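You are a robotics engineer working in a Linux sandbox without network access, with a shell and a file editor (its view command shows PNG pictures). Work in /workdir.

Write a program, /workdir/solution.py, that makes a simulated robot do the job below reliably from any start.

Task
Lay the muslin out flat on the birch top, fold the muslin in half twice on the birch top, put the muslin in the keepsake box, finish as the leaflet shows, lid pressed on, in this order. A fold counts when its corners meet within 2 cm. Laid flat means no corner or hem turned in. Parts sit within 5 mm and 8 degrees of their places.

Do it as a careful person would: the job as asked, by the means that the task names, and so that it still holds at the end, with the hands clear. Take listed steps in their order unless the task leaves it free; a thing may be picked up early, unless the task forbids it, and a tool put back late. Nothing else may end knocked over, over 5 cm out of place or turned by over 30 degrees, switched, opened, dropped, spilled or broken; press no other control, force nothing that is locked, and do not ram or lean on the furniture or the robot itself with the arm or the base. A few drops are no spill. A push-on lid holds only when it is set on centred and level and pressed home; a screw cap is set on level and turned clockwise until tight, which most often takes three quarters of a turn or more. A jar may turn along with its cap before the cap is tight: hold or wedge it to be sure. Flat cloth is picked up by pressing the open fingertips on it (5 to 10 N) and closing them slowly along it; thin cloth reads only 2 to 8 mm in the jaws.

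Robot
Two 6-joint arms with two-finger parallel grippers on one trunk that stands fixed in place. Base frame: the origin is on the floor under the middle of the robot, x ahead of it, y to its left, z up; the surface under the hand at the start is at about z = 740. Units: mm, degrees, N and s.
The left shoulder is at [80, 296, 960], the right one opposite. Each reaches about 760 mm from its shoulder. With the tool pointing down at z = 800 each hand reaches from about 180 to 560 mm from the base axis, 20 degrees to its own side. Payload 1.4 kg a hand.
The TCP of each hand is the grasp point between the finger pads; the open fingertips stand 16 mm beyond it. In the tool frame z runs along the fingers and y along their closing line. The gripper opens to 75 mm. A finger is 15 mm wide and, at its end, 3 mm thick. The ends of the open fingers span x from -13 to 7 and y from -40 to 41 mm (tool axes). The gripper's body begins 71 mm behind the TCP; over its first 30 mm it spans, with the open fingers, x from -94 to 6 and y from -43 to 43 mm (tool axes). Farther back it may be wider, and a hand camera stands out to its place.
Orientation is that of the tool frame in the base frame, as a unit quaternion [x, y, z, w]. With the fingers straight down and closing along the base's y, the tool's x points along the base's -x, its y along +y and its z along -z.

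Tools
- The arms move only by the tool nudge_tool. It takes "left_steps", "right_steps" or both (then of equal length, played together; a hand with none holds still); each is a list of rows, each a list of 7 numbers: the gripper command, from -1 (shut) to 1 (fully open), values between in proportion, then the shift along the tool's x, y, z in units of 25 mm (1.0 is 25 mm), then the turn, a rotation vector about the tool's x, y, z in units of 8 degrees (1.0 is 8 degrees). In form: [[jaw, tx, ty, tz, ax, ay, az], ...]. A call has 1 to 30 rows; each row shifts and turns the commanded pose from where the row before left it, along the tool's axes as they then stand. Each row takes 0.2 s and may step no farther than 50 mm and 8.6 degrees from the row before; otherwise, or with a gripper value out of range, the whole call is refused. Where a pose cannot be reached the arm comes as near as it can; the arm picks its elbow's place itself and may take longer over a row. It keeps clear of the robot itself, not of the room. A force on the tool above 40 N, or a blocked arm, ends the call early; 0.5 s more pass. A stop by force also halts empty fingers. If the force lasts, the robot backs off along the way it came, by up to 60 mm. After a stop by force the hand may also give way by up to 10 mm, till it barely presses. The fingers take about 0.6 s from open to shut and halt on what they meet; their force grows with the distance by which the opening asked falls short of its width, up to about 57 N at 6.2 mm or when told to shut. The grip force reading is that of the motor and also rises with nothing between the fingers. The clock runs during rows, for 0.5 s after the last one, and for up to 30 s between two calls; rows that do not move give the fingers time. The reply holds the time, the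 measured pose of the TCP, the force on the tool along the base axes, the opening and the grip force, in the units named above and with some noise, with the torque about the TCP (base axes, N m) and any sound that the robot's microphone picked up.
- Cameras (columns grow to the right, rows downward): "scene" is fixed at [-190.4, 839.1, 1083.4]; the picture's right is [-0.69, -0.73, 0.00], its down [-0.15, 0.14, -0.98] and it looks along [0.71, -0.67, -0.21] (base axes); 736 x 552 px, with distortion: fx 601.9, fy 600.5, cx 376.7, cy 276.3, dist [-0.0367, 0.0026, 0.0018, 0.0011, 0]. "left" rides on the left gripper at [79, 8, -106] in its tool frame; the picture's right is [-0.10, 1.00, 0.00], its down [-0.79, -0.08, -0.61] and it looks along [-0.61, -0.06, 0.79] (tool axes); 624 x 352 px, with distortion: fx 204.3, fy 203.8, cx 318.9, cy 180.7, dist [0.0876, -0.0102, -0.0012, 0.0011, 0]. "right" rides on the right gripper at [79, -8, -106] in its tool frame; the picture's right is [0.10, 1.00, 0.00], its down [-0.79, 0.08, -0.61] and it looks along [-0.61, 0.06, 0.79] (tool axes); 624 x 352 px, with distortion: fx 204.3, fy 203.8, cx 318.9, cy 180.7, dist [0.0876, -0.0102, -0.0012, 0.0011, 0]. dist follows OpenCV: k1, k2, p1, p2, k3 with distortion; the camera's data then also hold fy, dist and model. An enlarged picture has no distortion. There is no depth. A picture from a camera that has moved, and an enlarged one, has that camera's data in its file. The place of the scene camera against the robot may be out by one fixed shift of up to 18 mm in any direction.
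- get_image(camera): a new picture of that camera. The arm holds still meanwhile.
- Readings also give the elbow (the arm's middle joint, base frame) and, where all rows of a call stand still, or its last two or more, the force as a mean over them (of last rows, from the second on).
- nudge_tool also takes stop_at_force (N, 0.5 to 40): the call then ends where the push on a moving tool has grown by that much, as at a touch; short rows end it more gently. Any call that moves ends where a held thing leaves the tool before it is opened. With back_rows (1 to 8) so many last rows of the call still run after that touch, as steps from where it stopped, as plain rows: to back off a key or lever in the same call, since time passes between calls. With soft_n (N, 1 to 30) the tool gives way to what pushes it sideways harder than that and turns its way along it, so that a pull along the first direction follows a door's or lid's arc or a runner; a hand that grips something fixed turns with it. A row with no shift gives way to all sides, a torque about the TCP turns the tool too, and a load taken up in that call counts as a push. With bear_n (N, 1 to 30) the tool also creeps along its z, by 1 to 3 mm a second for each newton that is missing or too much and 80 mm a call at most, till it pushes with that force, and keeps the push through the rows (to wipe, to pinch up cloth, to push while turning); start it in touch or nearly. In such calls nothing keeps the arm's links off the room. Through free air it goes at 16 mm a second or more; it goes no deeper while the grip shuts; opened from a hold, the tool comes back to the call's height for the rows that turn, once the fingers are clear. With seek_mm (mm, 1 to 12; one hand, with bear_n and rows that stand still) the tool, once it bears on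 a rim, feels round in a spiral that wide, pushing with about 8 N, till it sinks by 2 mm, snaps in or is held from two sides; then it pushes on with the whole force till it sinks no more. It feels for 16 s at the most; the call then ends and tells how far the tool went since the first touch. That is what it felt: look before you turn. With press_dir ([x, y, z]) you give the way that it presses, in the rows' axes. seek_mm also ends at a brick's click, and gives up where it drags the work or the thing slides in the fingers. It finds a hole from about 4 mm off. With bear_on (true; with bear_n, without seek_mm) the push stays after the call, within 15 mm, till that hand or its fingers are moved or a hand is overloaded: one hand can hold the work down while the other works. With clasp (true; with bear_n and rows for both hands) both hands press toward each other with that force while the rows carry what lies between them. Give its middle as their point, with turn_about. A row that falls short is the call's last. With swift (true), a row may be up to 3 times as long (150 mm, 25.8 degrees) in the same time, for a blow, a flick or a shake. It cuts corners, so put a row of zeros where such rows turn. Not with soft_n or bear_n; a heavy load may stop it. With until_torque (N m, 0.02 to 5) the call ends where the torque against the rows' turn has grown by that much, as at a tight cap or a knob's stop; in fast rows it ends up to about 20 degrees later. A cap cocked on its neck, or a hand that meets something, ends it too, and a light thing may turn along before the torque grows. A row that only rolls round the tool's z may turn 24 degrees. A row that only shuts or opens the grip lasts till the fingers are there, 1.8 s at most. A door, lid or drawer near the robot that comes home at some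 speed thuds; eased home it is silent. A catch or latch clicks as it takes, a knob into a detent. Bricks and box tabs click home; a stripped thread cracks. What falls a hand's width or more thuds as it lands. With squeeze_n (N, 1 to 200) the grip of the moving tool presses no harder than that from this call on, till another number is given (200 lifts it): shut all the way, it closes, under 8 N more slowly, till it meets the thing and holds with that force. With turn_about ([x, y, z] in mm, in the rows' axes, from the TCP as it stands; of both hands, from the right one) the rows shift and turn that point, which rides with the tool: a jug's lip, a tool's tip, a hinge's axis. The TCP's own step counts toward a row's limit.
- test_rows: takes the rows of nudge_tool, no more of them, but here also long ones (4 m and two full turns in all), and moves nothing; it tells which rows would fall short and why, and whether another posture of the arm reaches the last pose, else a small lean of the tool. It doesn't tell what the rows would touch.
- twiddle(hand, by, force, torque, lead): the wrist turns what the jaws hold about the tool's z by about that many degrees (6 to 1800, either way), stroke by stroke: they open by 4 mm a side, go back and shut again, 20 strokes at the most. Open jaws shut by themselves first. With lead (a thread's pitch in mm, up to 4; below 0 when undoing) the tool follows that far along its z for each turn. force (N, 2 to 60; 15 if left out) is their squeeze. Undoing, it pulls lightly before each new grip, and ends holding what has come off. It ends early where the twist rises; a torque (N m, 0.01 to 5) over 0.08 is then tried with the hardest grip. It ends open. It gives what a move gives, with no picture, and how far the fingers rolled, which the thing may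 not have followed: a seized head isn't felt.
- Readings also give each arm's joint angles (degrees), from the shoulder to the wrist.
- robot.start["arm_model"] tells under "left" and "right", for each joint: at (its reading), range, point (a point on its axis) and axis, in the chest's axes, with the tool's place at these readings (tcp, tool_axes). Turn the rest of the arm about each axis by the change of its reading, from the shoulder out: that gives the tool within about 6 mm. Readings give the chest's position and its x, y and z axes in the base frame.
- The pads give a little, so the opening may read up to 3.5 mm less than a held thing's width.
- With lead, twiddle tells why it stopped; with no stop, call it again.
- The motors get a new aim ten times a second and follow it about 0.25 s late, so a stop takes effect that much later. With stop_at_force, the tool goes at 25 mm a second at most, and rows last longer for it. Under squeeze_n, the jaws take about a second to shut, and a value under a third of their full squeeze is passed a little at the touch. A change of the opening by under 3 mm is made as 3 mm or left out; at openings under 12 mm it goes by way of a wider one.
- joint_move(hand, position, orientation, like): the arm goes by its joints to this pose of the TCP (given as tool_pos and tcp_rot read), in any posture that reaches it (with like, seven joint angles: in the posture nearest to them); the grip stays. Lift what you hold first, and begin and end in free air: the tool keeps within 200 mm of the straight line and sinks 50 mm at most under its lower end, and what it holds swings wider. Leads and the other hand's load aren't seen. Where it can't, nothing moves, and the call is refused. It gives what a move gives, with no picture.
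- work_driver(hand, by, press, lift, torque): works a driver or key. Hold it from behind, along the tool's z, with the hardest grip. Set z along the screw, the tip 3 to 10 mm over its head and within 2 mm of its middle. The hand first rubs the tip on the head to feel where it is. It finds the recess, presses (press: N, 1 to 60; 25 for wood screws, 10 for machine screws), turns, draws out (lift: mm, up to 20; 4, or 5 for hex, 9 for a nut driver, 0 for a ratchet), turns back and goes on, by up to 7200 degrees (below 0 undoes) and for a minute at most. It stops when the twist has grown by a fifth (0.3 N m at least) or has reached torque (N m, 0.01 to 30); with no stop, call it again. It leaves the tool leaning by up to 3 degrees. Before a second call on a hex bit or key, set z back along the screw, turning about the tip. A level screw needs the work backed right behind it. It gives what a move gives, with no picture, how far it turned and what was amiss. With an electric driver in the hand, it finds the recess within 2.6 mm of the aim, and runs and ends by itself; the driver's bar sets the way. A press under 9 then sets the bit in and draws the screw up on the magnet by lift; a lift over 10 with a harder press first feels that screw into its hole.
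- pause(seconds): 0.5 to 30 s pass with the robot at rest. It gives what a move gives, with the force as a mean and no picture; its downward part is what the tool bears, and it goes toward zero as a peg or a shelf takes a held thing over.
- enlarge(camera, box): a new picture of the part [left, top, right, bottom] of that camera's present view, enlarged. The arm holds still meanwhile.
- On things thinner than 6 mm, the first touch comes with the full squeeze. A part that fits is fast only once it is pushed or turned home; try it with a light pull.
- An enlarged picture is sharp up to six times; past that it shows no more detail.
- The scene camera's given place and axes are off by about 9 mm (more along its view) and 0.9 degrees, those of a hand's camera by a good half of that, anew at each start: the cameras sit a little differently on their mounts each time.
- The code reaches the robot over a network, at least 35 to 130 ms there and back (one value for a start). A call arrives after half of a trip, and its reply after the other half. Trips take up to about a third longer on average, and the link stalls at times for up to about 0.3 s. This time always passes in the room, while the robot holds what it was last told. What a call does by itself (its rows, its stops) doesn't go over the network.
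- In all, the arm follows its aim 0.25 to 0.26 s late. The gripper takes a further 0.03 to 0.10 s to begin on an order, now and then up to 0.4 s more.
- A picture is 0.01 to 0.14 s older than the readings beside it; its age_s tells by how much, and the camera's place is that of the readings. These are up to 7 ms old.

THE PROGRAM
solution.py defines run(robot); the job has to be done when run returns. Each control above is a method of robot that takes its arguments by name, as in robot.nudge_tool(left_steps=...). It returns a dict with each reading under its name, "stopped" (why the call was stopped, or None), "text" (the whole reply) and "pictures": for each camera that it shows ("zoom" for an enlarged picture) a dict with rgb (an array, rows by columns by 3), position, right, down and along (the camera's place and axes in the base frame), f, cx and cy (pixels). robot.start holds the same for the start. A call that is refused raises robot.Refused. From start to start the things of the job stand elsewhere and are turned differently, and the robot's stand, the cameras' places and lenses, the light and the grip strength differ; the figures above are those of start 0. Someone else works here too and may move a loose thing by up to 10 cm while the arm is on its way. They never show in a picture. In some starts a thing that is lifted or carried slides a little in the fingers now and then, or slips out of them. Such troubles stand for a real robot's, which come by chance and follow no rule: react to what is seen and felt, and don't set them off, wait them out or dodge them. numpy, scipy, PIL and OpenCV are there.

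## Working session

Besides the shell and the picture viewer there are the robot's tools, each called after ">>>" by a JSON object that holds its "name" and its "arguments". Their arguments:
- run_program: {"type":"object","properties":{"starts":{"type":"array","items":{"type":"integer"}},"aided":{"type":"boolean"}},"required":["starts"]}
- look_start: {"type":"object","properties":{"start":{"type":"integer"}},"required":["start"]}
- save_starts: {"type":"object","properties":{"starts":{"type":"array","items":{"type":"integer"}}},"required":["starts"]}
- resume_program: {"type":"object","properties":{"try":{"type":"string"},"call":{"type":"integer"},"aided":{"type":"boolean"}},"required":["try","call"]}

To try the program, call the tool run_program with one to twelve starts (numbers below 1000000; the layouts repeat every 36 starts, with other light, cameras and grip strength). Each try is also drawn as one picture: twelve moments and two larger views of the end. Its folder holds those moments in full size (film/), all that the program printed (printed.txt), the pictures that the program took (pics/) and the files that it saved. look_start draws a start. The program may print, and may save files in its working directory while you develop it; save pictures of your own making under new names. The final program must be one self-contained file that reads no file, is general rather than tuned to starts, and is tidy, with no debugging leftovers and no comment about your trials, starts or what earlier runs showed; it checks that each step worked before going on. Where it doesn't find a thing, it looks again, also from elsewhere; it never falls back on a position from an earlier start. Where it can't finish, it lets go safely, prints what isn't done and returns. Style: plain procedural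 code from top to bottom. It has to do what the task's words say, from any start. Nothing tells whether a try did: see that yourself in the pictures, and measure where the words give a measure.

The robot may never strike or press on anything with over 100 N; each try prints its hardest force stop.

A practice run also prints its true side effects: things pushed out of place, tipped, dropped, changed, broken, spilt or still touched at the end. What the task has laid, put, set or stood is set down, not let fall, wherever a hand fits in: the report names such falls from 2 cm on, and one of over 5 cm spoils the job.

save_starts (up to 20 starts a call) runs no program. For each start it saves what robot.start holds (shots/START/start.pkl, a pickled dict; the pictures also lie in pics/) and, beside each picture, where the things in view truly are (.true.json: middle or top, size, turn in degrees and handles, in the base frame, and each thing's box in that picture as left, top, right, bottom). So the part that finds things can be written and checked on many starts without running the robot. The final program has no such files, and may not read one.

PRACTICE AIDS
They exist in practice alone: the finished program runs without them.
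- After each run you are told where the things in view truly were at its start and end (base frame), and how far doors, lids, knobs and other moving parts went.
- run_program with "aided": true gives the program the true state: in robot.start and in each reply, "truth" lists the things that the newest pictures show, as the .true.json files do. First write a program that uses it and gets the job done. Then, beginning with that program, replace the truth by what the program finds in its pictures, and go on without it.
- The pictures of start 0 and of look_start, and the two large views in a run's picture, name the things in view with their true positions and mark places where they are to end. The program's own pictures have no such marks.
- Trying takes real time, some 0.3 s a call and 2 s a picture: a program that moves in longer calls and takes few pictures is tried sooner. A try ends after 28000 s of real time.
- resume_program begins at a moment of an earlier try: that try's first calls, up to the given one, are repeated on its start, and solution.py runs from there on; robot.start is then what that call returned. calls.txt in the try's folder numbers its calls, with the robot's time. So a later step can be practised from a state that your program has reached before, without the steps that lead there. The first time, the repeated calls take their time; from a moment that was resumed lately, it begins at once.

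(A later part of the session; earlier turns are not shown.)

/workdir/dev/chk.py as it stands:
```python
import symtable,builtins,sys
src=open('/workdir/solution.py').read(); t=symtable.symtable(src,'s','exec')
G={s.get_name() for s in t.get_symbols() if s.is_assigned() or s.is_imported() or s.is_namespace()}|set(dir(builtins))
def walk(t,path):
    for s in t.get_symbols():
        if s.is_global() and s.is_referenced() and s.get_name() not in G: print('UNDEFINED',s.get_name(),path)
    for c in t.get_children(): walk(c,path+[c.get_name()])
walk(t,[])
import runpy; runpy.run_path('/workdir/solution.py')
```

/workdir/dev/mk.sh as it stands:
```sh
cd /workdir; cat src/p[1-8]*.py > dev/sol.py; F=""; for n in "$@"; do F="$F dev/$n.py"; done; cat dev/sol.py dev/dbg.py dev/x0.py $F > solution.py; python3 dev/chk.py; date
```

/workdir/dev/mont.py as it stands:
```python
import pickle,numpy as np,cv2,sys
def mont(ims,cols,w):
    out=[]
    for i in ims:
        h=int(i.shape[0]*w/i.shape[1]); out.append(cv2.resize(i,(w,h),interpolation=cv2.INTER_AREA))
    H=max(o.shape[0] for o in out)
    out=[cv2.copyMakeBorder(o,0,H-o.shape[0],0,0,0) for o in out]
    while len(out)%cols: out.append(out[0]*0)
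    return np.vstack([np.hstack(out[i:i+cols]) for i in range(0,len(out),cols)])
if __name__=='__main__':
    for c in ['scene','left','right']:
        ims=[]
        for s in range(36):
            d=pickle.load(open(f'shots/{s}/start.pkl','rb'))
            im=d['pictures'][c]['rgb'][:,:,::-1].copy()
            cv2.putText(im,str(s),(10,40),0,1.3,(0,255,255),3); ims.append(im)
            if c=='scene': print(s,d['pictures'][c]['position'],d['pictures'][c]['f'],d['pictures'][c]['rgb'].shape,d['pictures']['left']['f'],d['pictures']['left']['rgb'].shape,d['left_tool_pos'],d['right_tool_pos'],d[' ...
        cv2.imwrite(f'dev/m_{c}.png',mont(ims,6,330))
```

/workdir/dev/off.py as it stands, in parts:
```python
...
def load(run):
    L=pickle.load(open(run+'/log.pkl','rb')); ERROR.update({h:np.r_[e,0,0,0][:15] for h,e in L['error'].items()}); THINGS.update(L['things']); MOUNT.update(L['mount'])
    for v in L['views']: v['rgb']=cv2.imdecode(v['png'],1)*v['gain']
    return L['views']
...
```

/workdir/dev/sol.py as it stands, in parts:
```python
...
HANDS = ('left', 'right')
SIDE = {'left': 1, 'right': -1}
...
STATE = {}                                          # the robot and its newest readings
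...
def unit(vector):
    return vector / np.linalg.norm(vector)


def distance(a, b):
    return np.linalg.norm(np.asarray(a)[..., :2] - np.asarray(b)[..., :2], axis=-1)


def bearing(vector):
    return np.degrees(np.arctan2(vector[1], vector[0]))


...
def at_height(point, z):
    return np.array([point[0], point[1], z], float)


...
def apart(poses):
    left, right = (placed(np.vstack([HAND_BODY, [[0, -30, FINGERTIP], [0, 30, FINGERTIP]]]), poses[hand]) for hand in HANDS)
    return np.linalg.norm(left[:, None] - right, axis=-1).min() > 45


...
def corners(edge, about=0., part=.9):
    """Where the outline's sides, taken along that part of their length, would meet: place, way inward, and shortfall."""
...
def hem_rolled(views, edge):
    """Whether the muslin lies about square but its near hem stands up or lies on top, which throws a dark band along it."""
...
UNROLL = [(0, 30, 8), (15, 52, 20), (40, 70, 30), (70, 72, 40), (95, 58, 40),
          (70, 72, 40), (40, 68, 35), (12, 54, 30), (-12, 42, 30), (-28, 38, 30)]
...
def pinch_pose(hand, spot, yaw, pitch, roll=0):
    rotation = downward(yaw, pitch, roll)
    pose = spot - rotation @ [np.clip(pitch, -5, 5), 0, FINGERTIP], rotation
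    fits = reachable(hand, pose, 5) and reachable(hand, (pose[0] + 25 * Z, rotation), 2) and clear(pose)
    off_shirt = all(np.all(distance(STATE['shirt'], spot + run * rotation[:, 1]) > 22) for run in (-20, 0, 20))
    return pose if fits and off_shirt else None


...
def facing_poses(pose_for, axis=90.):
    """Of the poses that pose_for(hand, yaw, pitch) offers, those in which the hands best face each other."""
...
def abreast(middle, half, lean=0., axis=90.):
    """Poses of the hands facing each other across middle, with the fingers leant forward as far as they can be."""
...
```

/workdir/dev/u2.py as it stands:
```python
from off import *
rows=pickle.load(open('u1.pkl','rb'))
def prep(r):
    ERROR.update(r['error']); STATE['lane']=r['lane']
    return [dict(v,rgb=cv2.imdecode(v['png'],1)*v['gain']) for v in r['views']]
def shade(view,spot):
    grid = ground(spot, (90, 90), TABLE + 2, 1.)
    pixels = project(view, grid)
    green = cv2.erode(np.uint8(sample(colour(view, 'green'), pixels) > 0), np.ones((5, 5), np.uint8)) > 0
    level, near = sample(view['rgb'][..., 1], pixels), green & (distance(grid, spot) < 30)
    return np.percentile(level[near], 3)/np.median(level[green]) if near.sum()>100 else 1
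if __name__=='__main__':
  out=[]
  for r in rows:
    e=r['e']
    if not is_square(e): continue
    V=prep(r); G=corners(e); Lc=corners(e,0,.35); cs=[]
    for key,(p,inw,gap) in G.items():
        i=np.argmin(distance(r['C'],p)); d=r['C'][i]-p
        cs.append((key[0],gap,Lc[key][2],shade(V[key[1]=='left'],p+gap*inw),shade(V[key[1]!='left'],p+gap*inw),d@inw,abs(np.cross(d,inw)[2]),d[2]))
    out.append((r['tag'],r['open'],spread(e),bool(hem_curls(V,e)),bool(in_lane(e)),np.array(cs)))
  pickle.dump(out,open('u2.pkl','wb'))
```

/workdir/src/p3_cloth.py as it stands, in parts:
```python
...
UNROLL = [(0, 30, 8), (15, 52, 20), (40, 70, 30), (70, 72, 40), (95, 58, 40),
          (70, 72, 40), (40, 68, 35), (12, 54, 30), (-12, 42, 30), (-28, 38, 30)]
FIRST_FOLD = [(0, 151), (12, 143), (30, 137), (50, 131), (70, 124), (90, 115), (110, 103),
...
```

```bash
cd /workdir/dev; cat off.py | head -40; cat > t106.py <<'E'
from u2 import *
import off, sol
sol.say=lambda *a:None
n=0;bad=0
for r in rows:
    e=r['e']; V=prep(r)
    if not r['tag'].startswith('128'): continue
    st=pickle.load(open('../runs/128_start%s/log.pkl'%r['tag'].replace('.',' ').replace(':',' ').replace('_',' ').split()[1],'rb')) if 0 else None
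    if not hem_rolled(V,e): continue
    STATE['shirt']=np.zeros((0,3)); STATE.setdefault('home',(np.array([375,315,740.]),np.eye(3)))
    ends = {hand: corners(e)[-1, hand][0] for hand in HANDS}
    across = unit(ends['left'] - ends['right']); inward, axis = np.cross(across, Z), bearing(across)
    poses = facing_poses(lambda hand, yaw, pitch: pinch_pose(hand, ends[hand] + 22 * inward - 20 * SIDE[hand] * across, yaw, pitch, 2 * SIDE[hand]), axis)
    if not poses: print(r['tag'],'none',ends); continue
    mid=at_height((poses['left'][0]+poses['right'][0])/2,740)-20*inward; half=distance(poses['left'][0],poses['right'][0])/2+4
    P=[abreast(mid+run*inward+z*Z,half,lean,axis) for run,z,lean in UNROLL]
    f=lambda R:(round(bearing(-R[:,0])),round(np.degrees(np.arccos(-R[2,2]))))
    print(r['tag'],'%.2f'%r['open'],mid.round(),round(half),round(axis),[f(poses[h][1]) for h in HANDS],[[round(np.degrees(np.arcsin(p[h][1][:,2]@inward))) for p in P] for h in HANDS], all(apart(p) for p in P))
E
python3 t106.py 2>&1 | tail -50
```

```text
import sys,pickle,json,glob; sys.path.insert(0,'/workdir/dev')
import sol
from sol import *
from mont import mont
np.set_printoptions(precision=1,suppress=True,linewidth=220)
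def truth(s):
    T={}
    for c in ['scene','left','right']:
        for t in json.load(open(f'/workdir/shots/{s%36}/pics/000_{c}.true.json'))['things']: T.setdefault(t['name'],t)
    return T
def load(run):
    L=pickle.load(open(run+'/log.pkl','rb')); ERROR.update({h:np.r_[e,0,0,0][:15] for h,e in L['error'].items()}); THINGS.update(L['things']); MOUNT.update(L['mount'])
    for v in L['views']: v['rgb']=cv2.imdecode(v['png'],1)*v['gain']
    return L['views']
def bgr(v): return np.clip(v['rgb'][:,:,::-1]*135,0,255).astype(np.uint8).copy()
def top(v,mid=(440,50),size=(400,400),z=743,step=1):
    u=project(v,ground(mid,size,z,step)).astype(np.float32); return cv2.remap(bgr(v),u[...,0],u[...,1],cv2.INTER_LINEAR)[::-1,::-1].copy()
def label(im,t): cv2.putText(im,str(t),(4,16),0,.55,(0,255,255),2); return im
def runs(n): return sorted(glob.glob(f'/workdir/runs/{int(n):03d}_start*'),key=lambda r:int(r.split('start')[-1]))
def sno(r): return int(r.split('start')[-1])
def load10(r):
    V=load(r); e,t=pickle.load(open(r+'/cal.pkl','rb')); ERROR.update(e); THINGS.update(t); return V
128.42.10 0.83 [297.  89. 740.] 120 90 [(-88, 8), (88, 8)] [[9, 20, 30, 40, 40, 40, 35, 30, 30, 30], [9, 20, 30, 40, 40, 40, 35, 30, 30, 30]] True
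128.42.11 0.82 [285.  93. 740.] 119 88 [(-90, 8), (86, 8)] [[9, 20, 30, 40, 40, 40, 35, 30, 30, 20], [9, 20, 30, 40, 40, 40, 35, 30, 30, 11]] True
128.42.12 0.84 [292.  94. 740.] 120 89 [(-89, 8), (87, 8)] [[9, 20, 30, 40, 40, 40, 35, 30, 30, 25], [9, 20, 30, 40, 40, 40, 35, 30, 30, 20]] True
128.42.13 0.73 [302.  96. 740.] 117 89 [(-89, 8), (87, 8)] [[9, 20, 30, 40, 40, 40, 35, 30, 30, 30], [9, 20, 30, 40, 40, 40, 35, 30, 30, 30]] True
128.42.14 0.82 [284.  96. 740.] 118 87 [(-91, 8), (85, 8)] [[9, 20, 30, 40, 40, 40, 35, 30, 30, 20], [9, 20, 30, 40, 40, 40, 35, 30, 25, 6]] True
128.42.15 0.81 [283.  96. 740.] 118 85 [(-93, 8), (83, 8)] [[9, 20, 30, 40, 40, 40, 35, 30, 30, 20], [9, 20, 30, 40, 40, 40, 35, 30, 17, 3]] True
128.42.16 0.82 [291.  92. 740.] 121 89 [(-89, 8), (87, 8)] [[9, 20, 30, 40, 40, 40, 35, 30, 30, 22], [9, 20, 30, 40, 40, 40, 35, 30, 30, 20]] True
128.42.17 0.79 [287.  95. 740.] 119 90 [(-88, 8), (88, 8)] [[9, 20, 30, 40, 40, 40, 35, 30, 30, 17], [9, 20, 30, 40, 40, 40, 35, 30, 30, 17]] True
128.42.18 0.83 [292.  95. 740.] 121 88 [(-90, 8), (86, 8)] [[9, 20, 30, 40, 40, 40, 35, 30, 30, 28], [9, 20, 30, 40, 40, 40, 35, 30, 30, 17]] True
128.42.19 0.70 [305.  90. 740.] 121 89 [(-89, 8), (87, 8)] [[9, 20, 30, 40, 40, 40, 35, 30, 30, 30], [9, 20, 30, 40, 40, 40, 35, 30, 30, 30]] True
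128.42.20 0.83 [291.  94. 740.] 121 89 [(-89, 8), (87, 8)] [[9, 20, 30, 40, 40, 40, 35, 30, 30, 25], [9, 20, 30, 40, 40, 40, 35, 30, 30, 20]] True
128.42.21 0.75 [297.  93. 740.] 118 91 [(-87, 8), (89, 8)] [[9, 20, 30, 40, 40, 40, 35, 30, 30, 28], [9, 20, 30, 40, 40, 40, 35, 30, 30, 30]] True
128.42.22 0.83 [289.  93. 740.] 120 89 [(-89, 8), (87, 8)] [[9, 20, 30, 40, 40, 40, 35, 30, 30, 22], [9, 20, 30, 40, 40, 40, 35, 30, 30, 17]] True
128.46.23 0.72 [279.  98. 740.] 118 84 [(-94, 8), (82, 8)] [[9, 20, 30, 40, 40, 40, 35, 30, 30, 17], [9, 20, 30, 40, 40, 40, 35, 30, 11, 1]] True
128.46.24 0.93 [281.  91. 740.] 120 98 [(-80, 8), (96, 8)] [[9, 20, 30, 40, 40, 40, 35, 30, 11, -1], [9, 20, 30, 40, 40, 40, 35, 30, 30, 20]] True
128.49.4 0.93 [281. 107. 740.] 120 92 [(-86, 8), (90, 8)] [[9, 20, 30, 40, 40, 40, 35, 30, 25, 9], [9, 20, 30, 40, 40, 40, 35, 30, 30, 17]] True
128.49.5 0.95 [268. 112. 740.] 117 96 [(-82, 8), (94, 8)] [[9, 20, 30, 40, 40, 40, 35, 25, 1, -8], [9, 20, 30, 40, 40, 40, 35, 30, 22, 9]] True
128.49.6 0.94 [279.  93. 740.] 120 96 [(-82, 8), (94, 8)] [[9, 20, 30, 40, 40, 40, 35, 30, 11, 1], [9, 20, 30, 40, 40, 40, 35, 30, 30, 17]] True
128.49.7 0.97 [262. 104. 740.] 119 97 [(-81, 8), (95, 8)] [[7, 20, 30, 40, 40, 40, 35, 17, -3, -13], [9, 20, 30, 40, 40, 40, 35, 30, 17, 3]] True
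128.49.8 0.94 [277.  97. 740.] 119 88 [(-90, 8), (86, 8)] [[9, 20, 30, 40, 40, 40, 35, 30, 28, 11], [9, 20, 30, 40, 40, 40, 35, 30, 20, 3]] True
128.49.9 0.98 [259.  96. 740.] 118 87 [(-91, 8), (85, 8)] [[9, 20, 30, 40, 40, 40, 35, 30, 11, 1], [9, 20, 30, 40, 40, 40, 35, 25, 1, -9]] True
128.49.10 0.97 [285.  92. 740.] 120 95 [(-83, 8), (93, 8)] [[9, 20, 30, 40, 40, 40, 35, 30, 20, 3], [9, 20, 30, 40, 40, 40, 35, 30, 30, 22]] True
128.49.15 0.80 [247. 101. 740.] 114 83 [(-95, 8), (81, 8)] [[9, 20, 30, 40, 40, 40, 35, 25, 6, -5], [-3, 8, 30, 40, 40, 40, 35, 3, -8, -9]] True
128.49.16 0.92 [262.  88. 740.] 118 95 [(-83, 8), (93, 8)] [[9, 20, 30, 40, 40, 40, 35, 22, 1, -11], [9, 20, 30, 40, 40, 40, 35, 30, 17, 3]] True
128.49.17 0.94 [257.  84. 740.] 120 93 [(-85, 8), (91, 8)] [[9, 20, 30, 40, 40, 40, 35, 20, 1, -12], [9, 20, 30, 40, 40, 40, 35, 30, 11, -1]] True
128.49.18 0.94 [287.  91. 740.] 120 90 [(-88, 8), (88, 8)] [[9, 20, 30, 40, 40, 40, 35, 30, 30, 17], [9, 20, 30, 40, 40, 40, 35, 30, 30, 17]] True
128.49.19 0.94 [279.  92. 740.] 117 88 [(-90, 8), (86, 8)] [[9, 20, 30, 40, 40, 40, 35, 30, 28, 14], [9, 20, 30, 40, 40, 40, 35, 30, 22, 6]] True
128.52.3 0.96 [281.  96. 740.] 119 88 [(-90, 8), (86, 8)] [[9, 20, 30, 40, 40, 40, 35, 30, 30, 14], [9, 20, 30, 40, 40, 40, 35, 30, 25, 9]] True
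128.52.4 0.97 [284.  99. 740.] 118 88 [(-90, 8), (86, 8)] [[9, 20, 30, 40, 40, 40, 35, 30, 30, 20], [9, 20, 30, 40, 40, 40, 35, 30, 30, 11]] True
128.54.4 0.69 [291. 100. 740.] 105 100 [(-78, 14), (98, 14)] [[9, 20, 30, 40, 40, 40, 35, 30, 17, 3], [9, 20, 30, 40, 40, 40, 35, 30, 30, 28]] False
128.55.1 0.73 [300.  73. 740.] 114 90 [(-88, 8), (88, 8)] [[9, 20, 30, 40, 40, 40, 35, 30, 30, 30], [9, 20, 30, 40, 40, 40, 35, 30, 30, 30]] True
128.57.4 0.90 [304.  92. 740.] 120 88 [(-90, 8), (86, 8)] [[9, 20, 30, 40, 40, 40, 35, 30, 30, 30], [9, 20, 30, 40, 40, 40, 35, 30, 30, 30]] True
128.57.5 0.96 [280. 101. 740.] 121 91 [(-87, 8), (89, 8)] [[9, 20, 30, 40, 40, 40, 35, 30, 25, 9], [9, 20, 30, 40, 40, 40, 35, 30, 30, 14]] True
128.57.6 0.98 [270. 105. 740.] 121 94 [(-84, 8), (92, 8)] [[9, 20, 30, 40, 40, 40, 35, 30, 9, -3], [9, 20, 30, 40, 40, 40, 35, 30, 22, 9]] True
128.57.7 0.85 [303.  94. 740.] 120 88 [(-90, 8), (86, 8)] [[9, 20, 30, 40, 40, 40, 35, 30, 30, 30], [9, 20, 30, 40, 40, 40, 35, 30, 30, 30]] True
128.57.8 0.85 [282. 100. 740.] 118 93 [(-85, 8), (91, 8)] [[9, 20, 30, 40, 40, 40, 35, 30, 22, 6], [9, 20, 30, 40, 40, 40, 35, 30, 30, 20]] True
128.57.9 0.84 [300.  97. 740.] 119 91 [(-87, 8), (89, 8)] [[9, 20, 30, 40, 40, 40, 35, 30, 30, 30], [9, 20, 30, 40, 40, 40, 35, 30, 30, 30]] True
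128.57.10 0.83 [287.  97. 740.] 120 89 [(-89, 8), (87, 8)] [[9, 20, 30, 40, 40, 40, 35, 30, 30, 20], [9, 20, 30, 40, 40, 40, 35, 30, 30, 14]] True
128.57.11 0.67 [303.  93. 740.] 120 86 [(-92, 8), (84, 8)] [[9, 20, 30, 40, 40, 40, 35, 30, 30, 30], [9, 20, 30, 40, 40, 40, 35, 30, 30, 25]] True
128.57.12 0.70 [291. 105. 740.] 113 93 [(-85, 8), (91, 8)] [[9, 20, 30, 40, 40, 40, 35, 30, 30, 14], [9, 20, 30, 40, 40, 40, 35, 30, 30, 25]] True
128.57.13 0.68 [305.  91. 740.] 120 89 [(-89, 8), (87, 8)] [[9, 20, 30, 40, 40, 40, 35, 30, 30, 30], [9, 20, 30, 40, 40, 40, 35, 30, 30, 30]] True
128.57.14 0.80 [288.  93. 740.] 119 90 [(-88, 8), (88, 8)] [[9, 20, 30, 40, 40, 40, 35, 30, 30, 20], [9, 20, 30, 40, 40, 40, 35, 30, 30, 20]] True
128.57.15 0.65 [307.  94. 740.] 119 92 [(-86, 8), (90, 8)] [[9, 20, 30, 40, 40, 40, 35, 30, 30, 30], [9, 20, 30, 40, 40, 40, 35, 30, 30, 30]] True
128.57.16 0.79 [285.  99. 740.] 117 88 [(-90, 8), (86, 8)] [[9, 20, 30, 40, 40, 40, 35, 30, 30, 20], [9, 20, 30, 40, 40, 40, 35, 30, 28, 11]] True
128.57.17 0.74 [296.  97. 740.] 118 96 [(-82, 8), (94, 8)] [[9, 20, 30, 40, 40, 40, 35, 30, 30, 14], [9, 20, 30, 40, 40, 40, 35, 30, 30, 30]] True
128.57.18 0.79 [288. 100. 740.] 117 88 [(-90, 8), (86, 8)] [[9, 20, 30, 40, 40, 40, 35, 30, 30, 22], [9, 20, 30, 40, 40, 40, 35, 30, 30, 14]] True
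128.57.19 0.67 [301.  93. 740.] 121 87 [(-91, 8), (85, 8)] [[9, 20, 30, 40, 40, 40, 35, 30, 30, 30], [9, 20, 30, 40, 40, 40, 35, 30, 30, 25]] True
128.57.20 0.84 [292.  96. 740.] 119 88 [(-90, 8), (86, 8)] [[9, 20, 30, 40, 40, 40, 35, 30, 30, 28], [9, 20, 30, 40, 40, 40, 35, 30, 30, 17]] True
128.57.21 0.81 [276.  93. 740.] 118 88 [(-90, 8), (86, 8)] [[9, 20, 30, 40, 40, 40, 35, 30, 28, 11], [9, 20, 30, 40, 40, 40, 35, 30, 20, 3]] True
128.69.12 0.98 [266. 111. 740.] 119 92 [(-86, 8), (90, 8)] [[9, 20, 30, 40, 40, 40, 35, 30, 9, -3], [9, 20, 30, 40, 40, 40, 35, 30, 17, 3]] True
```

```bash
cd /workdir; sed -i 's/(40, 68, 35), (12, 54, 30), (-12, 42, 30), (-28, 38, 30)\]/(40, 68, 35), (15, 56, 30), (-2, 46, 30), (-14, 40, 30)]/' src/p3_cloth.py; bash dev/mk.sh x1 x3 c5 c6 c7 e70
```

```text
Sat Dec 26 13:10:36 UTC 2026
```

>>> {"name": "run_program", "arguments": {"starts": [39,42,57,49,46,69,37,52,1,5,8,12], "aided": true}}

```text
start 39: the program ran to its end; ended at 800 s after 616 calls; force stops 0; side effects: none; picture: runs/129_start39/film.png
truly, at the start (base frame, mm): muslin middle [482.0, 32.0, 761.0], its own corners [[398.0, 53.0, 746.0], [441.0, -11.0, 741.0], [567.0, 3.0, 741.0], [490.0, 116.0, 741.0]], 23% lying open; birch top top [536.0, -5.0, 740.0], turned -90.0 degrees; keepsake box inside top [375.0, 315.0, 744.0], turned -90.0 degrees; little tray middle [563.0, -213.0, 756.0], turned -88.0 degrees; tooth tin middle [542.0, -375.0, 758.0], turned -169.0 degrees; toy brick middle [612.0, -378.0, 755.0], turned 0.0 degrees; keepsake lid middle [381.0, -191.0, 769.0], turned -14.0 degrees; room light switch middle [300.0, -483.0, 1150.0], slid to -0.0 (shut 0.0, open 4.0); keepsake box middle [375.0, 315.0, 775.0], turned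 -90.0 degrees; lid board middle [438.0, -248.0, 743.0], turned -88.0 degrees
truly, at the end (base frame, mm): muslin middle [420.0, 92.0, 742.0], its own corners [[528.0, 229.0, 741.0], [546.0, -34.0, 747.0], [289.0, -43.0, 753.0], [296.0, 225.0, 757.0]], 95% lying open; birch top top [536.0, -5.0, 740.0], turned -90.0 degrees; keepsake box inside top [536.0, 555.0, 744.0], turned -90.0 degrees; little tray middle [563.0, -213.0, 756.0], turned -88.0 degrees; tooth tin middle [542.0, -375.0, 758.0], turned -169.0 degrees; toy brick middle [612.0, -378.0, 755.0], turned 0.0 degrees; keepsake lid middle [310.0, -241.0, 769.0], turned 0.0 degrees; lid board middle [438.0, -248.0, 743.0], turned -88.0 degrees; keepsake box middle [536.0, 555.0, 775.0], turned -90.0 degrees; pink baby t-shirt middle [741.0, 88.0, 770.0], its own corners (two of the hem, then the upper outer ends) [[681.0, 52.0, 742.0], [722.0, 73.0, 741.0], [817.0, 38.0, 744.0], [698.0, 179.0, 741.0]], the middle of its top edge [816.0, 132.0, 749.0], 24% lying open
truly, parts that move: room light switch slides from 0 (shut) to 4 (open) mm: -0 at the start, -0 to -0 on the way, -0 at the end

start 42: the program ran to its end; ended at 801 s after 789 calls; force stops 0; side effects: none; picture: runs/129_start42/film.png
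truly, at the start (base frame, mm): muslin middle [468.0, 30.0, 758.0], its own corners [[371.0, 55.0, 746.0], [412.0, -16.0, 740.0], [520.0, -63.0, 741.0], [474.0, 125.0, 741.0]], 27% lying open; birch top top [536.0, -5.0, 740.0], turned -90.0 degrees; keepsake box inside top [375.0, 315.0, 744.0], turned -90.0 degrees; little tray middle [572.0, -196.0, 756.0], turned -84.0 degrees; tooth tin middle [584.0, -338.0, 758.0], turned -84.0 degrees; toy brick middle [520.0, -377.0, 757.0], turned -95.0 degrees; keepsake lid middle [400.0, -223.0, 769.0], turned -84.0 degrees; keepsake box middle [375.0, 315.0, 775.0], turned -90.0 degrees; lid board middle [451.0, -242.0, 743.0], turned -84.0 degrees
truly, at the end (base frame, mm): muslin middle [386.0, 77.0, 742.0], its own corners [[270.0, 229.0, 747.0], [246.0, -26.0, 760.0], [492.0, -74.0, 752.0], [539.0, 189.0, 741.0]], 96% lying open; birch top top [536.0, -5.0, 740.0], turned -90.0 degrees; keepsake box inside top [538.0, 556.0, 744.0], turned -90.0 degrees; little tray middle [572.0, -196.0, 756.0], turned -84.0 degrees; tooth tin middle [584.0, -338.0, 758.0], turned -84.0 degrees; toy brick middle [520.0, -377.0, 756.0], turned -95.0 degrees; keepsake lid middle [311.0, -241.0, 769.0], turned -90.0 degrees; lid board middle [451.0, -242.0, 743.0], turned -84.0 degrees; pink baby t-shirt middle [741.0, 88.0, 770.0], its own corners (two of the hem, then the upper outer ends) [[681.0, 52.0, 742.0], [722.0, 73.0, 741.0], [817.0, 38.0, 744.0], [698.0, 179.0, 741.0]], the middle of its top edge [816.0, 132.0, 749.0], 24% lying open; keepsake box middle [538.0, 556.0, 775.0], turned -90.0 degrees; leaflet middle [748.0, -255.0, 873.0], turned -91.0 degrees; leaflet middle [749.0, 470.0, 873.0], turned -90.0 degrees

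start 57: the program ran to its end; ended at 802 s after 719 calls; force stops 0; side effects: muslin is still touched; picture: runs/129_start57/film.png
truly, at the start (base frame, mm): muslin middle [438.0, 39.0, 758.0], its own corners [[351.0, 66.0, 744.0], [399.0, 20.0, 741.0], [499.0, -2.0, 743.0], [472.0, 142.0, 741.0]], 24% lying open; birch top top [536.0, -5.0, 740.0], turned -90.0 degrees; keepsake box inside top [375.0, 315.0, 744.0], turned -90.0 degrees; little tray middle [582.0, -219.0, 756.0], turned -85.0 degrees; tooth tin middle [404.0, -397.0, 758.0], turned -92.0 degrees; toy brick middle [530.0, -366.0, 758.0], turned 89.0 degrees; keepsake lid middle [401.0, -205.0, 769.0], turned -87.0 degrees; keepsake box middle [375.0, 315.0, 775.0], turned -90.0 degrees; lid board middle [459.0, -261.0, 743.0], turned -85.0 degrees
truly, at the end (base frame, mm): muslin middle [448.0, 116.0, 749.0], its own corners [[469.0, 82.0, 741.0], [335.0, -17.0, 741.0], [468.0, 78.0, 752.0], [507.0, 144.0, 741.0]], 40% lying open; birch top top [536.0, -5.0, 740.0], turned -90.0 degrees; keepsake box inside top [537.0, 559.0, 744.0], turned -90.0 degrees; little tray middle [582.0, -219.0, 756.0], turned -85.0 degrees; tooth tin middle [404.0, -397.0, 758.0], turned -92.0 degrees; toy brick middle [530.0, -366.0, 758.0], turned 89.0 degrees; keepsake lid middle [310.0, -241.0, 769.0], turned -90.0 degrees; pink baby t-shirt middle [741.0, 88.0, 770.0], its own corners (two of the hem, then the upper outer ends) [[681.0, 52.0, 742.0], [722.0, 73.0, 741.0], [817.0, 38.0, 744.0], [698.0, 179.0, 741.0]], the middle of its top edge [816.0, 132.0, 749.0], 24% lying open; lid board middle [459.0, -261.0, 743.0], turned -85.0 degrees; keepsake box middle [537.0,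 559.0, 775.0], turned -90.0 degrees; leaflet middle [749.0, 470.0, 873.0], turned -90.0 degrees

start 49: the program ran to its end; ended at 800 s after 742 calls; force stops 0; side effects: muslin is still touched; picture: runs/129_start49/film.png
truly, at the start (base frame, mm): muslin middle [485.0, 45.0, 759.0], its own corners [[396.0, 64.0, 747.0], [437.0, -2.0, 741.0], [545.0, -30.0, 742.0], [504.0, 133.0, 741.0]], 22% lying open; birch top top [536.0, -5.0, 740.0], turned -90.0 degrees; keepsake box inside top [375.0, 315.0, 744.0], turned -90.0 degrees; little tray middle [591.0, -236.0, 756.0], turned -92.0 degrees; tooth tin middle [558.0, -413.0, 756.0], turned 14.0 degrees; toy brick middle [388.0, -386.0, 758.0], turned -66.0 degrees; keepsake lid middle [415.0, -204.0, 769.0], turned 13.0 degrees; room light switch middle [300.0, -483.0, 1150.0], slid to -0.0 (shut 0.0, open 4.0); keepsake box middle [375.0, 315.0, 775.0], turned -90.0 degrees; lid board middle [465.0, -265.0, 743.0], turned -92.0 degrees
truly, at the end (base frame, mm): muslin middle [408.0, 89.0, 758.0], its own corners [[505.0, 228.0, 741.0], [490.0, -47.0, 741.0], [340.0, -46.0, 795.0], [354.0, 225.0, 790.0]], 64% lying open; birch top top [536.0, -5.0, 740.0], turned -90.0 degrees; little tray middle [591.0, -236.0, 756.0], turned -92.0 degrees; tooth tin middle [558.0, -413.0, 756.0], turned 14.0 degrees; toy brick middle [388.0, -386.0, 758.0], turned -66.0 degrees; keepsake lid middle [310.0, -239.0, 769.0], turned 0.0 degrees; lid board middle [465.0, -265.0, 743.0], turned -92.0 degrees; keepsake box middle [538.0, 556.0, 775.0], turned -90.0 degrees; pink baby t-shirt middle [741.0, 88.0, 770.0], its own corners (two of the hem, then the upper outer ends) [[681.0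, 52.0, 742.0], [722.0, 73.0, 741.0], [817.0, 38.0, 744.0], [698.0, 179.0, 741.0]], the middle of its top edge [816.0, 132.0, 749.0], 24% lying open; pink kit box left front ear middle [529.0, -24.0, 411.0], turned to -0.0 degrees (shut 90.0, open 0.0); pink kit box left back ear middle [530.0, 159.0, 411.0], turned to 0.0 degrees (shut 90.0, open 0.0)
truly, parts that move: room light switch slides from 0 (shut) to 4 (open) mm: -0 at the start, -0 to -0 on the way, -0 at the end; pink kit box left front ear turns from 90 (shut) to 0 (open) degrees: -0 at the start, -0 to -0 on the way, -0 at the end; pink kit box left back ear turns from 90 (shut) to 0 (open) degrees: 0 at the start, 0 to 0 on the way, 0 at the end; pink kit box left lid wing turns from 90 (shut) to 0 (open) degrees: 0 at the start, 0 to 0 on the way, 0 at the end; pink kit box lid flap turns from 90 (shut) to 0 (open) degrees: 0 at the start, 0 to 0 on the way, 0 at the end; pink kit box left side turns from 90 (shut) to 0 (open) degrees: -0 at the start, -0 to -0 on the way, -0 at the end; pink kit box front wall turns from 90 (shut) to 0 (open) degrees: -0 at the start, -0 to -0 on the way, -0 at the end; pink kit box back wall turns from 90 (shut) to 0 (open) degrees: -0 at the start, -0 to -0 on the way, -0 at the end

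start 46: the program ran to its end; ended at 800 s after 695 calls; force stops 0; side effects: none; picture: runs/129_start46/film.png
truly, at the start (base frame, mm): muslin middle [463.0, 54.0, 761.0], its own corners [[390.0, 97.0, 749.0], [410.0, 12.0, 741.0], [514.0, 1.0, 786.0], [470.0, 131.0, 741.0]], 20% lying open; birch top top [536.0, -5.0, 740.0], turned -90.0 degrees; keepsake box inside top [375.0, 315.0, 744.0], turned -90.0 degrees; little tray middle [591.0, -220.0, 756.0], turned -86.0 degrees; tooth tin middle [588.0, -398.0, 756.0], turned -64.0 degrees; toy brick middle [497.0, -404.0, 756.0], turned 149.0 degrees; keepsake lid middle [418.0, -239.0, 769.0], turned -86.0 degrees; keepsake box middle [375.0, 315.0, 775.0], turned -90.0 degrees; lid board middle [468.0, -260.0, 743.0], turned -86.0 degrees
truly, at the end (base frame, mm): muslin middle [380.0, 74.0, 742.0], its own corners [[303.0, 214.0, 751.0], [515.0, 192.0, 759.0], [490.0, -71.0, 741.0], [273.0, -35.0, 743.0]], 87% lying open; birch top top [536.0, -5.0, 740.0], turned -90.0 degrees; keepsake box inside top [537.0, 558.0, 744.0], turned -90.0 degrees; little tray middle [591.0, -220.0, 756.0], turned -86.0 degrees; tooth tin middle [588.0, -398.0, 756.0], turned -64.0 degrees; toy brick middle [497.0, -404.0, 756.0], turned 149.0 degrees; keepsake lid middle [310.0, -241.0, 769.0], turned -90.0 degrees; lid board middle [468.0, -260.0, 743.0], turned -86.0 degrees; pink baby t-shirt middle [741.0, 88.0, 770.0], its own corners (two of the hem, then the upper outer ends) [[681.0, 52.0, 742.0], [722.0, 73.0, 741.0], [817.0, 38.0, 744.0], [698.0, 179.0, 741.0]], the middle of its top edge [816.0, 132.0, 749.0], 24% lying open; leaflet middle [749.0, -275.0, 873.0], turned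 -90.0 degrees; leaflet middle [749.0, 470.0, 873.0], turned -90.0 degrees; keepsake box middle [537.0, 558.0, 775.0], turned -90.0 degrees

start 69: the program ran to its end; ended at 801 s after 679 calls; force stops 0; side effects: none; picture: runs/129_start69/film.png
truly, at the start (base frame, mm): muslin middle [388.0, 41.0, 758.0], its own corners [[286.0, 65.0, 744.0], [332.0, -32.0, 741.0], [446.0, -41.0, 742.0], [432.0, 124.0, 741.0]], 27% lying open; birch top top [436.0, -5.0, 740.0], turned -90.0 degrees; keepsake box inside top [275.0, 315.0, 744.0], turned -90.0 degrees; little tray middle [465.0, -157.0, 756.0], turned -91.0 degrees; tooth tin middle [466.0, -319.0, 758.0], turned -78.0 degrees; toy brick middle [326.0, -409.0, 756.0], turned -111.0 degrees; keepsake lid middle [266.0, -228.0, 769.0], turned -173.0 degrees; room light switch middle [200.0, -483.0, 1150.0], slid to -0.0 (shut 0.0, open 4.0); keepsake box middle [275.0, 315.0, 775.0], turned -90.0 degrees; lid board middle [338.0, -264.0, 743.0], turned -90.0 degrees; pink baby t-shirt middle [641.0, 88.0, 770.0], its own corners (two of the hem, then the upper outer ends) [[581.0, 52.0, 742.0], [622.0, 73.0, 741.0], [717.0, 38.0, 744.0], [598.0, 179.0, 741.0]], the middle of its top edge [716.0, 132.0, 749.0], 24% lying open; leaflet middle [641.0, -280.0, 873.0], turned -90.0 degrees; leaflet middle [649.0, 470.0, 873.0], turned -90.0 degrees
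truly, at the end (base frame, mm): muslin middle [398.0, 101.0, 742.0], its own corners [[325.0, 240.0, 742.0], [325.0, -34.0, 742.0], [526.0, -38.0, 742.0], [522.0, 226.0, 761.0]], 84% lying open; birch top top [436.0, -5.0, 740.0], turned -90.0 degrees; keepsake box inside top [436.0, 558.0, 744.0], turned -90.0 degrees; little tray middle [465.0, -157.0, 756.0], turned -91.0 degrees; tooth tin middle [466.0, -319.0, 758.0], turned -78.0 degrees; toy brick middle [326.0, -409.0, 756.0], turned -111.0 degrees; keepsake lid middle [265.0, -243.0, 769.0], turned -180.0 degrees; lid board middle [338.0, -264.0, 743.0], turned -90.0 degrees; pink baby t-shirt middle [641.0, 88.0, 769.0], its own corners (two of the hem, then the upper outer ends) [[581.0, 52.0, 742.0], [622.0, 73.0, 741.0], [717.0, 38.0, 744.0], [598.0, 179.0, 741.0]], the middle of its top edge [716.0, 132.0, 749.0], 25% lying open; keepsake box middle [436.0, 558.0, 775.0], turned -90.0 degrees; leaflet middle [649.0, 470.0, 873.0], turned -90.0 degrees; leaflet middle [641.0, -280.0, 873.0], turned -90.0 degrees
truly, parts that move: room light switch slides from 0 (shut) to 4 (open) mm: -0 at the start, -0 to -0 on the way, -0 at the end

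start 37: the program ran to its end; ended at 811 s after 632 calls; force stops 0; side effects: muslin is still touched; picture: runs/129_start37/film.png
truly, at the start (base frame, mm): muslin middle [498.0, 35.0, 757.0], its own corners [[409.0, 68.0, 747.0], [444.0, -17.0, 741.0], [557.0, -56.0, 743.0], [523.0, 100.0, 742.0]], 26% lying open; birch top top [536.0, -5.0, 740.0], turned -90.0 degrees; keepsake box inside top [375.0, 315.0, 744.0], turned -90.0 degrees; little tray middle [573.0, -213.0, 756.0], turned -110.0 degrees; tooth tin middle [591.0, -372.0, 758.0], turned -119.0 degrees; toy brick middle [407.0, -381.0, 758.0], turned 104.0 degrees; keepsake lid middle [345.0, -224.0, 769.0], turned -7.0 degrees; room light switch middle [300.0, -483.0, 1150.0], slid to -0.0 (shut 0.0, open 4.0); keepsake box middle [375.0, 315.0, 775.0], turned -90.0 degrees; lid board middle [435.0, -260.0, 743.0], turned -91.0 degrees
truly, at the end (base frame, mm): muslin middle [428.0, 83.0, 742.0], its own corners [[558.0, 200.0, 754.0], [308.0, 205.0, 756.0], [289.0, -7.0, 749.0], [540.0, -35.0, 748.0]], 83% lying open; birch top top [536.0, -5.0, 740.0], turned -90.0 degrees; keepsake box inside top [540.0, 558.0, 744.0], turned -90.0 degrees; little tray middle [573.0, -213.0, 756.0], turned -110.0 degrees; tooth tin middle [591.0, -372.0, 758.0], turned -119.0 degrees; toy brick middle [407.0, -381.0, 758.0], turned 104.0 degrees; keepsake lid middle [314.0, -237.0, 769.0], turned 0.0 degrees; pink baby t-shirt middle [741.0, 88.0, 770.0], its own corners (two of the hem, then the upper outer ends) [[681.0, 52.0, 742.0], [722.0, 73.0, 741.0], [817.0, 38.0, 744.0], [698.0, 179.0, 741.0]], the middle of its top edge [816.0, 132.0, 749.0], 24% lying open; lid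 board middle [435.0, -260.0, 743.0], turned -91.0 degrees; leaflet middle [749.0, -275.0, 873.0], turned -90.0 degrees; leaflet middle [749.0, 470.0, 873.0], turned -90.0 degrees; keepsake box middle [540.0, 558.0, 775.0], turned -90.0 degrees
truly, parts that move: room light switch slides from 0 (shut) to 4 (open) mm: -0 at the start, -0 to -0 on the way, -0 at the end

start 52: the program ran to its end; ended at 802 s after 653 calls; force stops 0; side effects: muslin is still touched; picture: runs/129_start52/film.png
truly, at the start (base frame, mm): muslin middle [489.0, 46.0, 761.0], its own corners [[403.0, 66.0, 745.0], [440.0, 1.0, 741.0], [566.0, -9.0, 742.0], [494.0, 128.0, 741.0]], 24% lying open; birch top top [536.0, -5.0, 740.0], turned -90.0 degrees; keepsake box inside top [375.0, 315.0, 744.0], turned -90.0 degrees; little tray middle [570.0, -246.0, 756.0], turned -92.0 degrees; tooth tin middle [539.0, -412.0, 758.0], turned -157.0 degrees; toy brick middle [356.0, -399.0, 758.0], turned 177.0 degrees; keepsake lid middle [357.0, -167.0, 768.0], turned -3.0 degrees; room light switch middle [300.0, -483.0, 1150.0], slid to -0.0 (shut 0.0, open 4.0); keepsake box middle [375.0, 315.0, 775.0], turned -90.0 degrees; lid board middle [443.0, -275.0, 743.0], turned -92.0 degrees
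truly, at the end (base frame, mm): muslin middle [481.0, 86.0, 898.0], its own corners [[483.0, -42.0, 1016.0], [465.0, -26.0, 784.0], [459.0, 214.0, 759.0], [483.0, 221.0, 1009.0]], 11% lying open; birch top top [536.0, -5.0, 740.0], turned -90.0 degrees; little tray middle [570.0, -246.0, 756.0], turned -92.0 degrees; tooth tin middle [538.0, -412.0, 758.0], turned -157.0 degrees; toy brick middle [356.0, -398.0, 758.0], turned 177.0 degrees; keepsake lid middle [310.0, -241.0, 769.0], turned 0.0 degrees; lid board middle [443.0, -275.0, 743.0], turned -92.0 degrees; pink baby t-shirt middle [741.0, 88.0, 770.0], its own corners (two of the hem, then the upper outer ends) [[681.0, 52.0, 742.0], [722.0, 73.0, 741.0], [817.0, 38.0, 744.0], [698.0, 179.0, 741.0]], the middle of its top edge [816.0, 132.0, 749.0], 24% lying open; leaflet middle [746.0, -266.0, 873.0], turned -89.0 degrees; leaflet middle [749.0, 470.0, 873.0], turned -90.0 degrees; keepsake box middle [539.0, 556.0, 775.0], turned -90.0 degrees
truly, parts that move: room light switch slides from 0 (shut) to 4 (open) mm: -0 at the start, -0 to -0 on the way, -0 at the end; pink kit box left front ear turns from 90 (shut) to 0 (open) degrees: -0 at the start, -0 to -0 on the way, -0 at the end; pink kit box left back ear turns from 90 (shut) to 0 (open) degrees: 0 at the start, 0 to 0 on the way, 0 at the end; pink kit box left lid wing turns from 90 (shut) to 0 (open) degrees: 0 at the start, 0 to 0 on the way, 0 at the end; pink kit box lid flap turns from 90 (shut) to 0 (open) degrees: 0 at the start, 0 to 0 on the way, 0 at the end; pink kit box left side turns from 90 (shut) to 0 (open) degrees: -0 at the start, -0 to -0 on the way, -0 at the end; pink kit box front wall turns from 90 (shut) to 0 (open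) degrees: -0 at the start, -0 to -0 on the way, -0 at the end; pink kit box lid turns from 90 (shut) to 0 (open) degrees: -0 at the start, -0 to -0 on the way, -0 at the end

start 1: the program ran to its end; ended at 801 s after 684 calls; force stops 0; side effects: muslin is still touched; picture: runs/129_start1/film.png
truly, at the start (base frame, mm): muslin middle [498.0, 35.0, 757.0], its own corners [[409.0, 68.0, 747.0], [444.0, -17.0, 741.0], [557.0, -56.0, 743.0], [523.0, 100.0, 742.0]], 26% lying open; birch top top [536.0, -5.0, 740.0], turned -90.0 degrees; keepsake box inside top [375.0, 315.0, 744.0], turned -90.0 degrees; little tray middle [573.0, -213.0, 756.0], turned -110.0 degrees; tooth tin middle [591.0, -372.0, 758.0], turned -119.0 degrees; toy brick middle [407.0, -381.0, 758.0], turned 104.0 degrees; keepsake lid middle [345.0, -224.0, 769.0], turned -7.0 degrees; keepsake box middle [375.0, 315.0, 775.0], turned -90.0 degrees; lid board middle [435.0, -260.0, 743.0], turned -91.0 degrees
truly, at the end (base frame, mm): muslin middle [361.0, 73.0, 742.0], its own corners [[467.0, -86.0, 741.0], [513.0, 183.0, 743.0], [288.0, 226.0, 751.0], [253.0, -19.0, 741.0]], 88% lying open; birch top top [536.0, -5.0, 740.0], turned -90.0 degrees; little tray middle [573.0, -213.0, 756.0], turned -110.0 degrees; tooth tin middle [591.0, -372.0, 758.0], turned -119.0 degrees; toy brick middle [407.0, -381.0, 758.0], turned 104.0 degrees; keepsake lid middle [315.0, -235.0, 769.0], turned 0.0 degrees; lid board middle [435.0, -260.0, 743.0], turned -91.0 degrees; pink kit box left back ear middle [530.0, 159.0, 411.0], turned to 0.0 degrees (shut 90.0, open 0.0); pink kit box left lid wing middle [540.0, 247.0, 411.0], turned to 0.0 degrees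 (shut 90.0, open 0.0); keepsake box middle [539.0, 557.0, 775.0], turned -90.0 degrees; pink kit box left front ear middle [529.0, -24.0, 411.0], turned to -0.0 degrees (shut 90.0, open 0.0); pink kit box left side middle [529.0, 68.0, 411.0], turned to -0.0 degrees (shut 90.0, open 0.0)
truly, parts that move: pink kit box left back ear turns from 90 (shut) to 0 (open) degrees: 0 at the start, 0 to 0 on the way, 0 at the end; pink kit box left lid wing turns from 90 (shut) to 0 (open) degrees: 0 at the start, 0 to 0 on the way, 0 at the end; pink kit box lid flap turns from 90 (shut) to 0 (open) degrees: 0 at the start, 0 to 0 on the way, 0 at the end; pink kit box left side turns from 90 (shut) to 0 (open) degrees: -0 at the start, -0 to -0 on the way, -0 at the end; pink kit box back wall turns from 90 (shut) to 0 (open) degrees: -0 at the start, -0 to -0 on the way, -0 at the end; pink kit box left front ear turns from 90 (shut) to 0 (open) degrees: -0 at the start, -0 to -0 on the way, -0 at the end; pink kit box front wall turns from 90 (shut) to 0 (open) degrees: -0 at the start, -0 to -0 on the way, -0 at the end; pink kit box lid turns from 90 (shut) to 0 (open) degrees: -0 at the start, -0 to -0 on the way, -0 at the end

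start 5: the program ran to its end; ended at 800 s after 703 calls; force stops 0; side effects: muslin is still touched; picture: runs/129_start5/film.png
truly, at the start (base frame, mm): muslin middle [499.0, -53.0, 762.0], its own corners [[408.0, -51.0, 745.0], [457.0, -103.0, 741.0], [556.0, -121.0, 747.0], [508.0, 37.0, 741.0]], 21% lying open; birch top top [536.0, -105.0, 740.0], turned -90.0 degrees; keepsake box inside top [375.0, 215.0, 744.0], turned -90.0 degrees; little tray middle [582.0, -334.0, 756.0], turned -92.0 degrees; tooth tin middle [530.0, -485.0, 758.0], turned 79.0 degrees; toy brick middle [609.0, -488.0, 758.0], turned 168.0 degrees; keepsake lid middle [389.0, -266.0, 769.0], turned 14.0 degrees; keepsake box middle [375.0, 215.0, 775.0], turned -90.0 degrees; lid board middle [455.0, -361.0, 743.0], turned -92.0 degrees
truly, at the end (base frame, mm): muslin middle [410.0, 6.0, 742.0], its own corners [[291.0, -137.0, 756.0], [547.0, -121.0, 741.0], [529.0, 147.0, 741.0], [294.0, 117.0, 758.0]], 94% lying open; birch top top [536.0, -105.0, 740.0], turned -90.0 degrees; keepsake box inside top [538.0, 458.0, 744.0], turned -90.0 degrees; little tray middle [582.0, -334.0, 756.0], turned -92.0 degrees; tooth tin middle [530.0, -485.0, 758.0], turned 79.0 degrees; toy brick middle [609.0, -488.0, 758.0], turned 167.0 degrees; keepsake lid middle [314.0, -342.0, 769.0], turned 0.0 degrees; lid board middle [455.0, -360.0, 743.0], turned -92.0 degrees; keepsake box middle [538.0, 458.0, 775.0], turned -90.0 degrees

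start 8: the program ran to its end; ended at 801 s after 679 calls; force stops 1, the hardest at 40 N; side effects: muslin is still touched; picture: runs/129_start8/film.png
truly, at the start (base frame, mm): muslin middle [442.0, 42.0, 759.0], its own corners [[354.0, 62.0, 745.0], [389.0, 0.0, 741.0], [499.0, -11.0, 741.0], [450.0, 140.0, 741.0]], 22% lying open; birch top top [536.0, -5.0, 740.0], turned -90.0 degrees; keepsake box inside top [375.0, 315.0, 744.0], turned -90.0 degrees; little tray middle [590.0, -187.0, 756.0], turned 88.0 degrees; tooth tin middle [554.0, -401.0, 758.0], turned -119.0 degrees; toy brick middle [599.0, -337.0, 758.0], turned -117.0 degrees; keepsake lid middle [413.0, -205.0, 769.0], turned 0.0 degrees; keepsake box middle [375.0, 315.0, 775.0], turned -90.0 degrees; lid board middle [461.0, -268.0, 743.0], turned -91.0 degrees
truly, at the end (base frame, mm): muslin middle [357.0, 88.0, 742.0], its own corners [[486.0, -48.0, 741.0], [281.0, -26.0, 743.0], [282.0, 226.0, 742.0], [478.0, 213.0, 761.0]], 84% lying open; birch top top [536.0, -5.0, 740.0], turned -90.0 degrees; keepsake box inside top [537.0, 557.0, 744.0], turned -90.0 degrees; little tray middle [590.0, -187.0, 756.0], turned 88.0 degrees; tooth tin middle [554.0, -401.0, 758.0], turned -119.0 degrees; toy brick middle [599.0, -337.0, 758.0], turned -117.0 degrees; keepsake lid middle [311.0, -242.0, 769.0], turned 0.0 degrees; lid board middle [461.0, -268.0, 743.0], turned -91.0 degrees; pink baby t-shirt middle [741.0, 88.0, 770.0], its own corners (two of the hem, then the upper outer ends) [[681.0, 52.0, 742.0], [722.0, 73.0, 741.0], [817.0, 38.0, 744.0], [698.0, 179.0, 741.0]], the middle of its top edge [816.0, 132.0, 749.0], 24% lying open; keepsake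 box middle [537.0, 557.0, 775.0], turned -90.0 degrees; leaflet middle [746.0, -279.0, 873.0], turned -88.0 degrees; leaflet middle [749.0, 470.0, 873.0], turned -90.0 degrees

start 12: the program ran to its end; ended at 801 s after 687 calls; force stops 1, the hardest at 41 N; side effects: muslin is still touched; picture: runs/129_start12/film.png
truly, at the start (base frame, mm): muslin middle [470.0, 42.0, 763.0], its own corners [[390.0, 89.0, 741.0], [411.0, -9.0, 740.0], [523.0, 19.0, 741.0], [496.0, 148.0, 741.0]], 23% lying open; birch top top [536.0, -5.0, 740.0], turned -90.0 degrees; keepsake box inside top [375.0, 315.0, 744.0], turned -90.0 degrees; little tray middle [580.0, -253.0, 756.0], turned -91.0 degrees; tooth tin middle [574.0, -395.0, 758.0], turned -91.0 degrees; toy brick middle [472.0, -402.0, 758.0], turned -91.0 degrees; keepsake lid middle [403.0, -177.0, 769.0], turned -72.0 degrees; room light switch middle [300.0, -483.0, 1150.0], slid to -0.0 (shut 0.0, open 4.0); keepsake box middle [375.0, 315.0, 775.0], turned -90.0 degrees; lid board middle [454.0, -283.0, 743.0], turned -91.0 degrees
truly, at the end (base frame, mm): muslin middle [430.0, 77.0, 742.0], its own corners [[538.0, -42.0, 757.0], [546.0, 196.0, 741.0], [317.0, 222.0, 757.0], [293.0, -46.0, 741.0]], 94% lying open; birch top top [536.0, -5.0, 740.0], turned -90.0 degrees; keepsake box inside top [533.0, 558.0, 744.0], turned -90.0 degrees; little tray middle [580.0, -253.0, 756.0], turned -91.0 degrees; tooth tin middle [574.0, -395.0, 758.0], turned -91.0 degrees; toy brick middle [472.0, -403.0, 758.0], turned -91.0 degrees; keepsake lid middle [306.0, -241.0, 768.0], turned -90.0 degrees; pink baby t-shirt middle [741.0, 88.0, 770.0], its own corners (two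 of the hem, then the upper outer ends) [[681.0, 52.0, 742.0], [722.0, 73.0, 741.0], [817.0, 38.0, 744.0], [698.0, 179.0, 741.0]], the middle of its top edge [816.0, 132.0, 749.0], 24% lying open; lid board middle [454.0, -283.0, 743.0], turned -91.0 degrees; leaflet middle [740.0, -262.0, 873.0], turned -89.0 degrees; leaflet middle [749.0, 470.0, 873.0], turned -90.0 degrees; keepsake box middle [533.0, 558.0, 775.0], turned -90.0 degrees
truly, parts that move: room light switch slides from 0 (shut) to 4 (open) mm: -0 at the start, -0 to -0 on the way, -0 at the end
```

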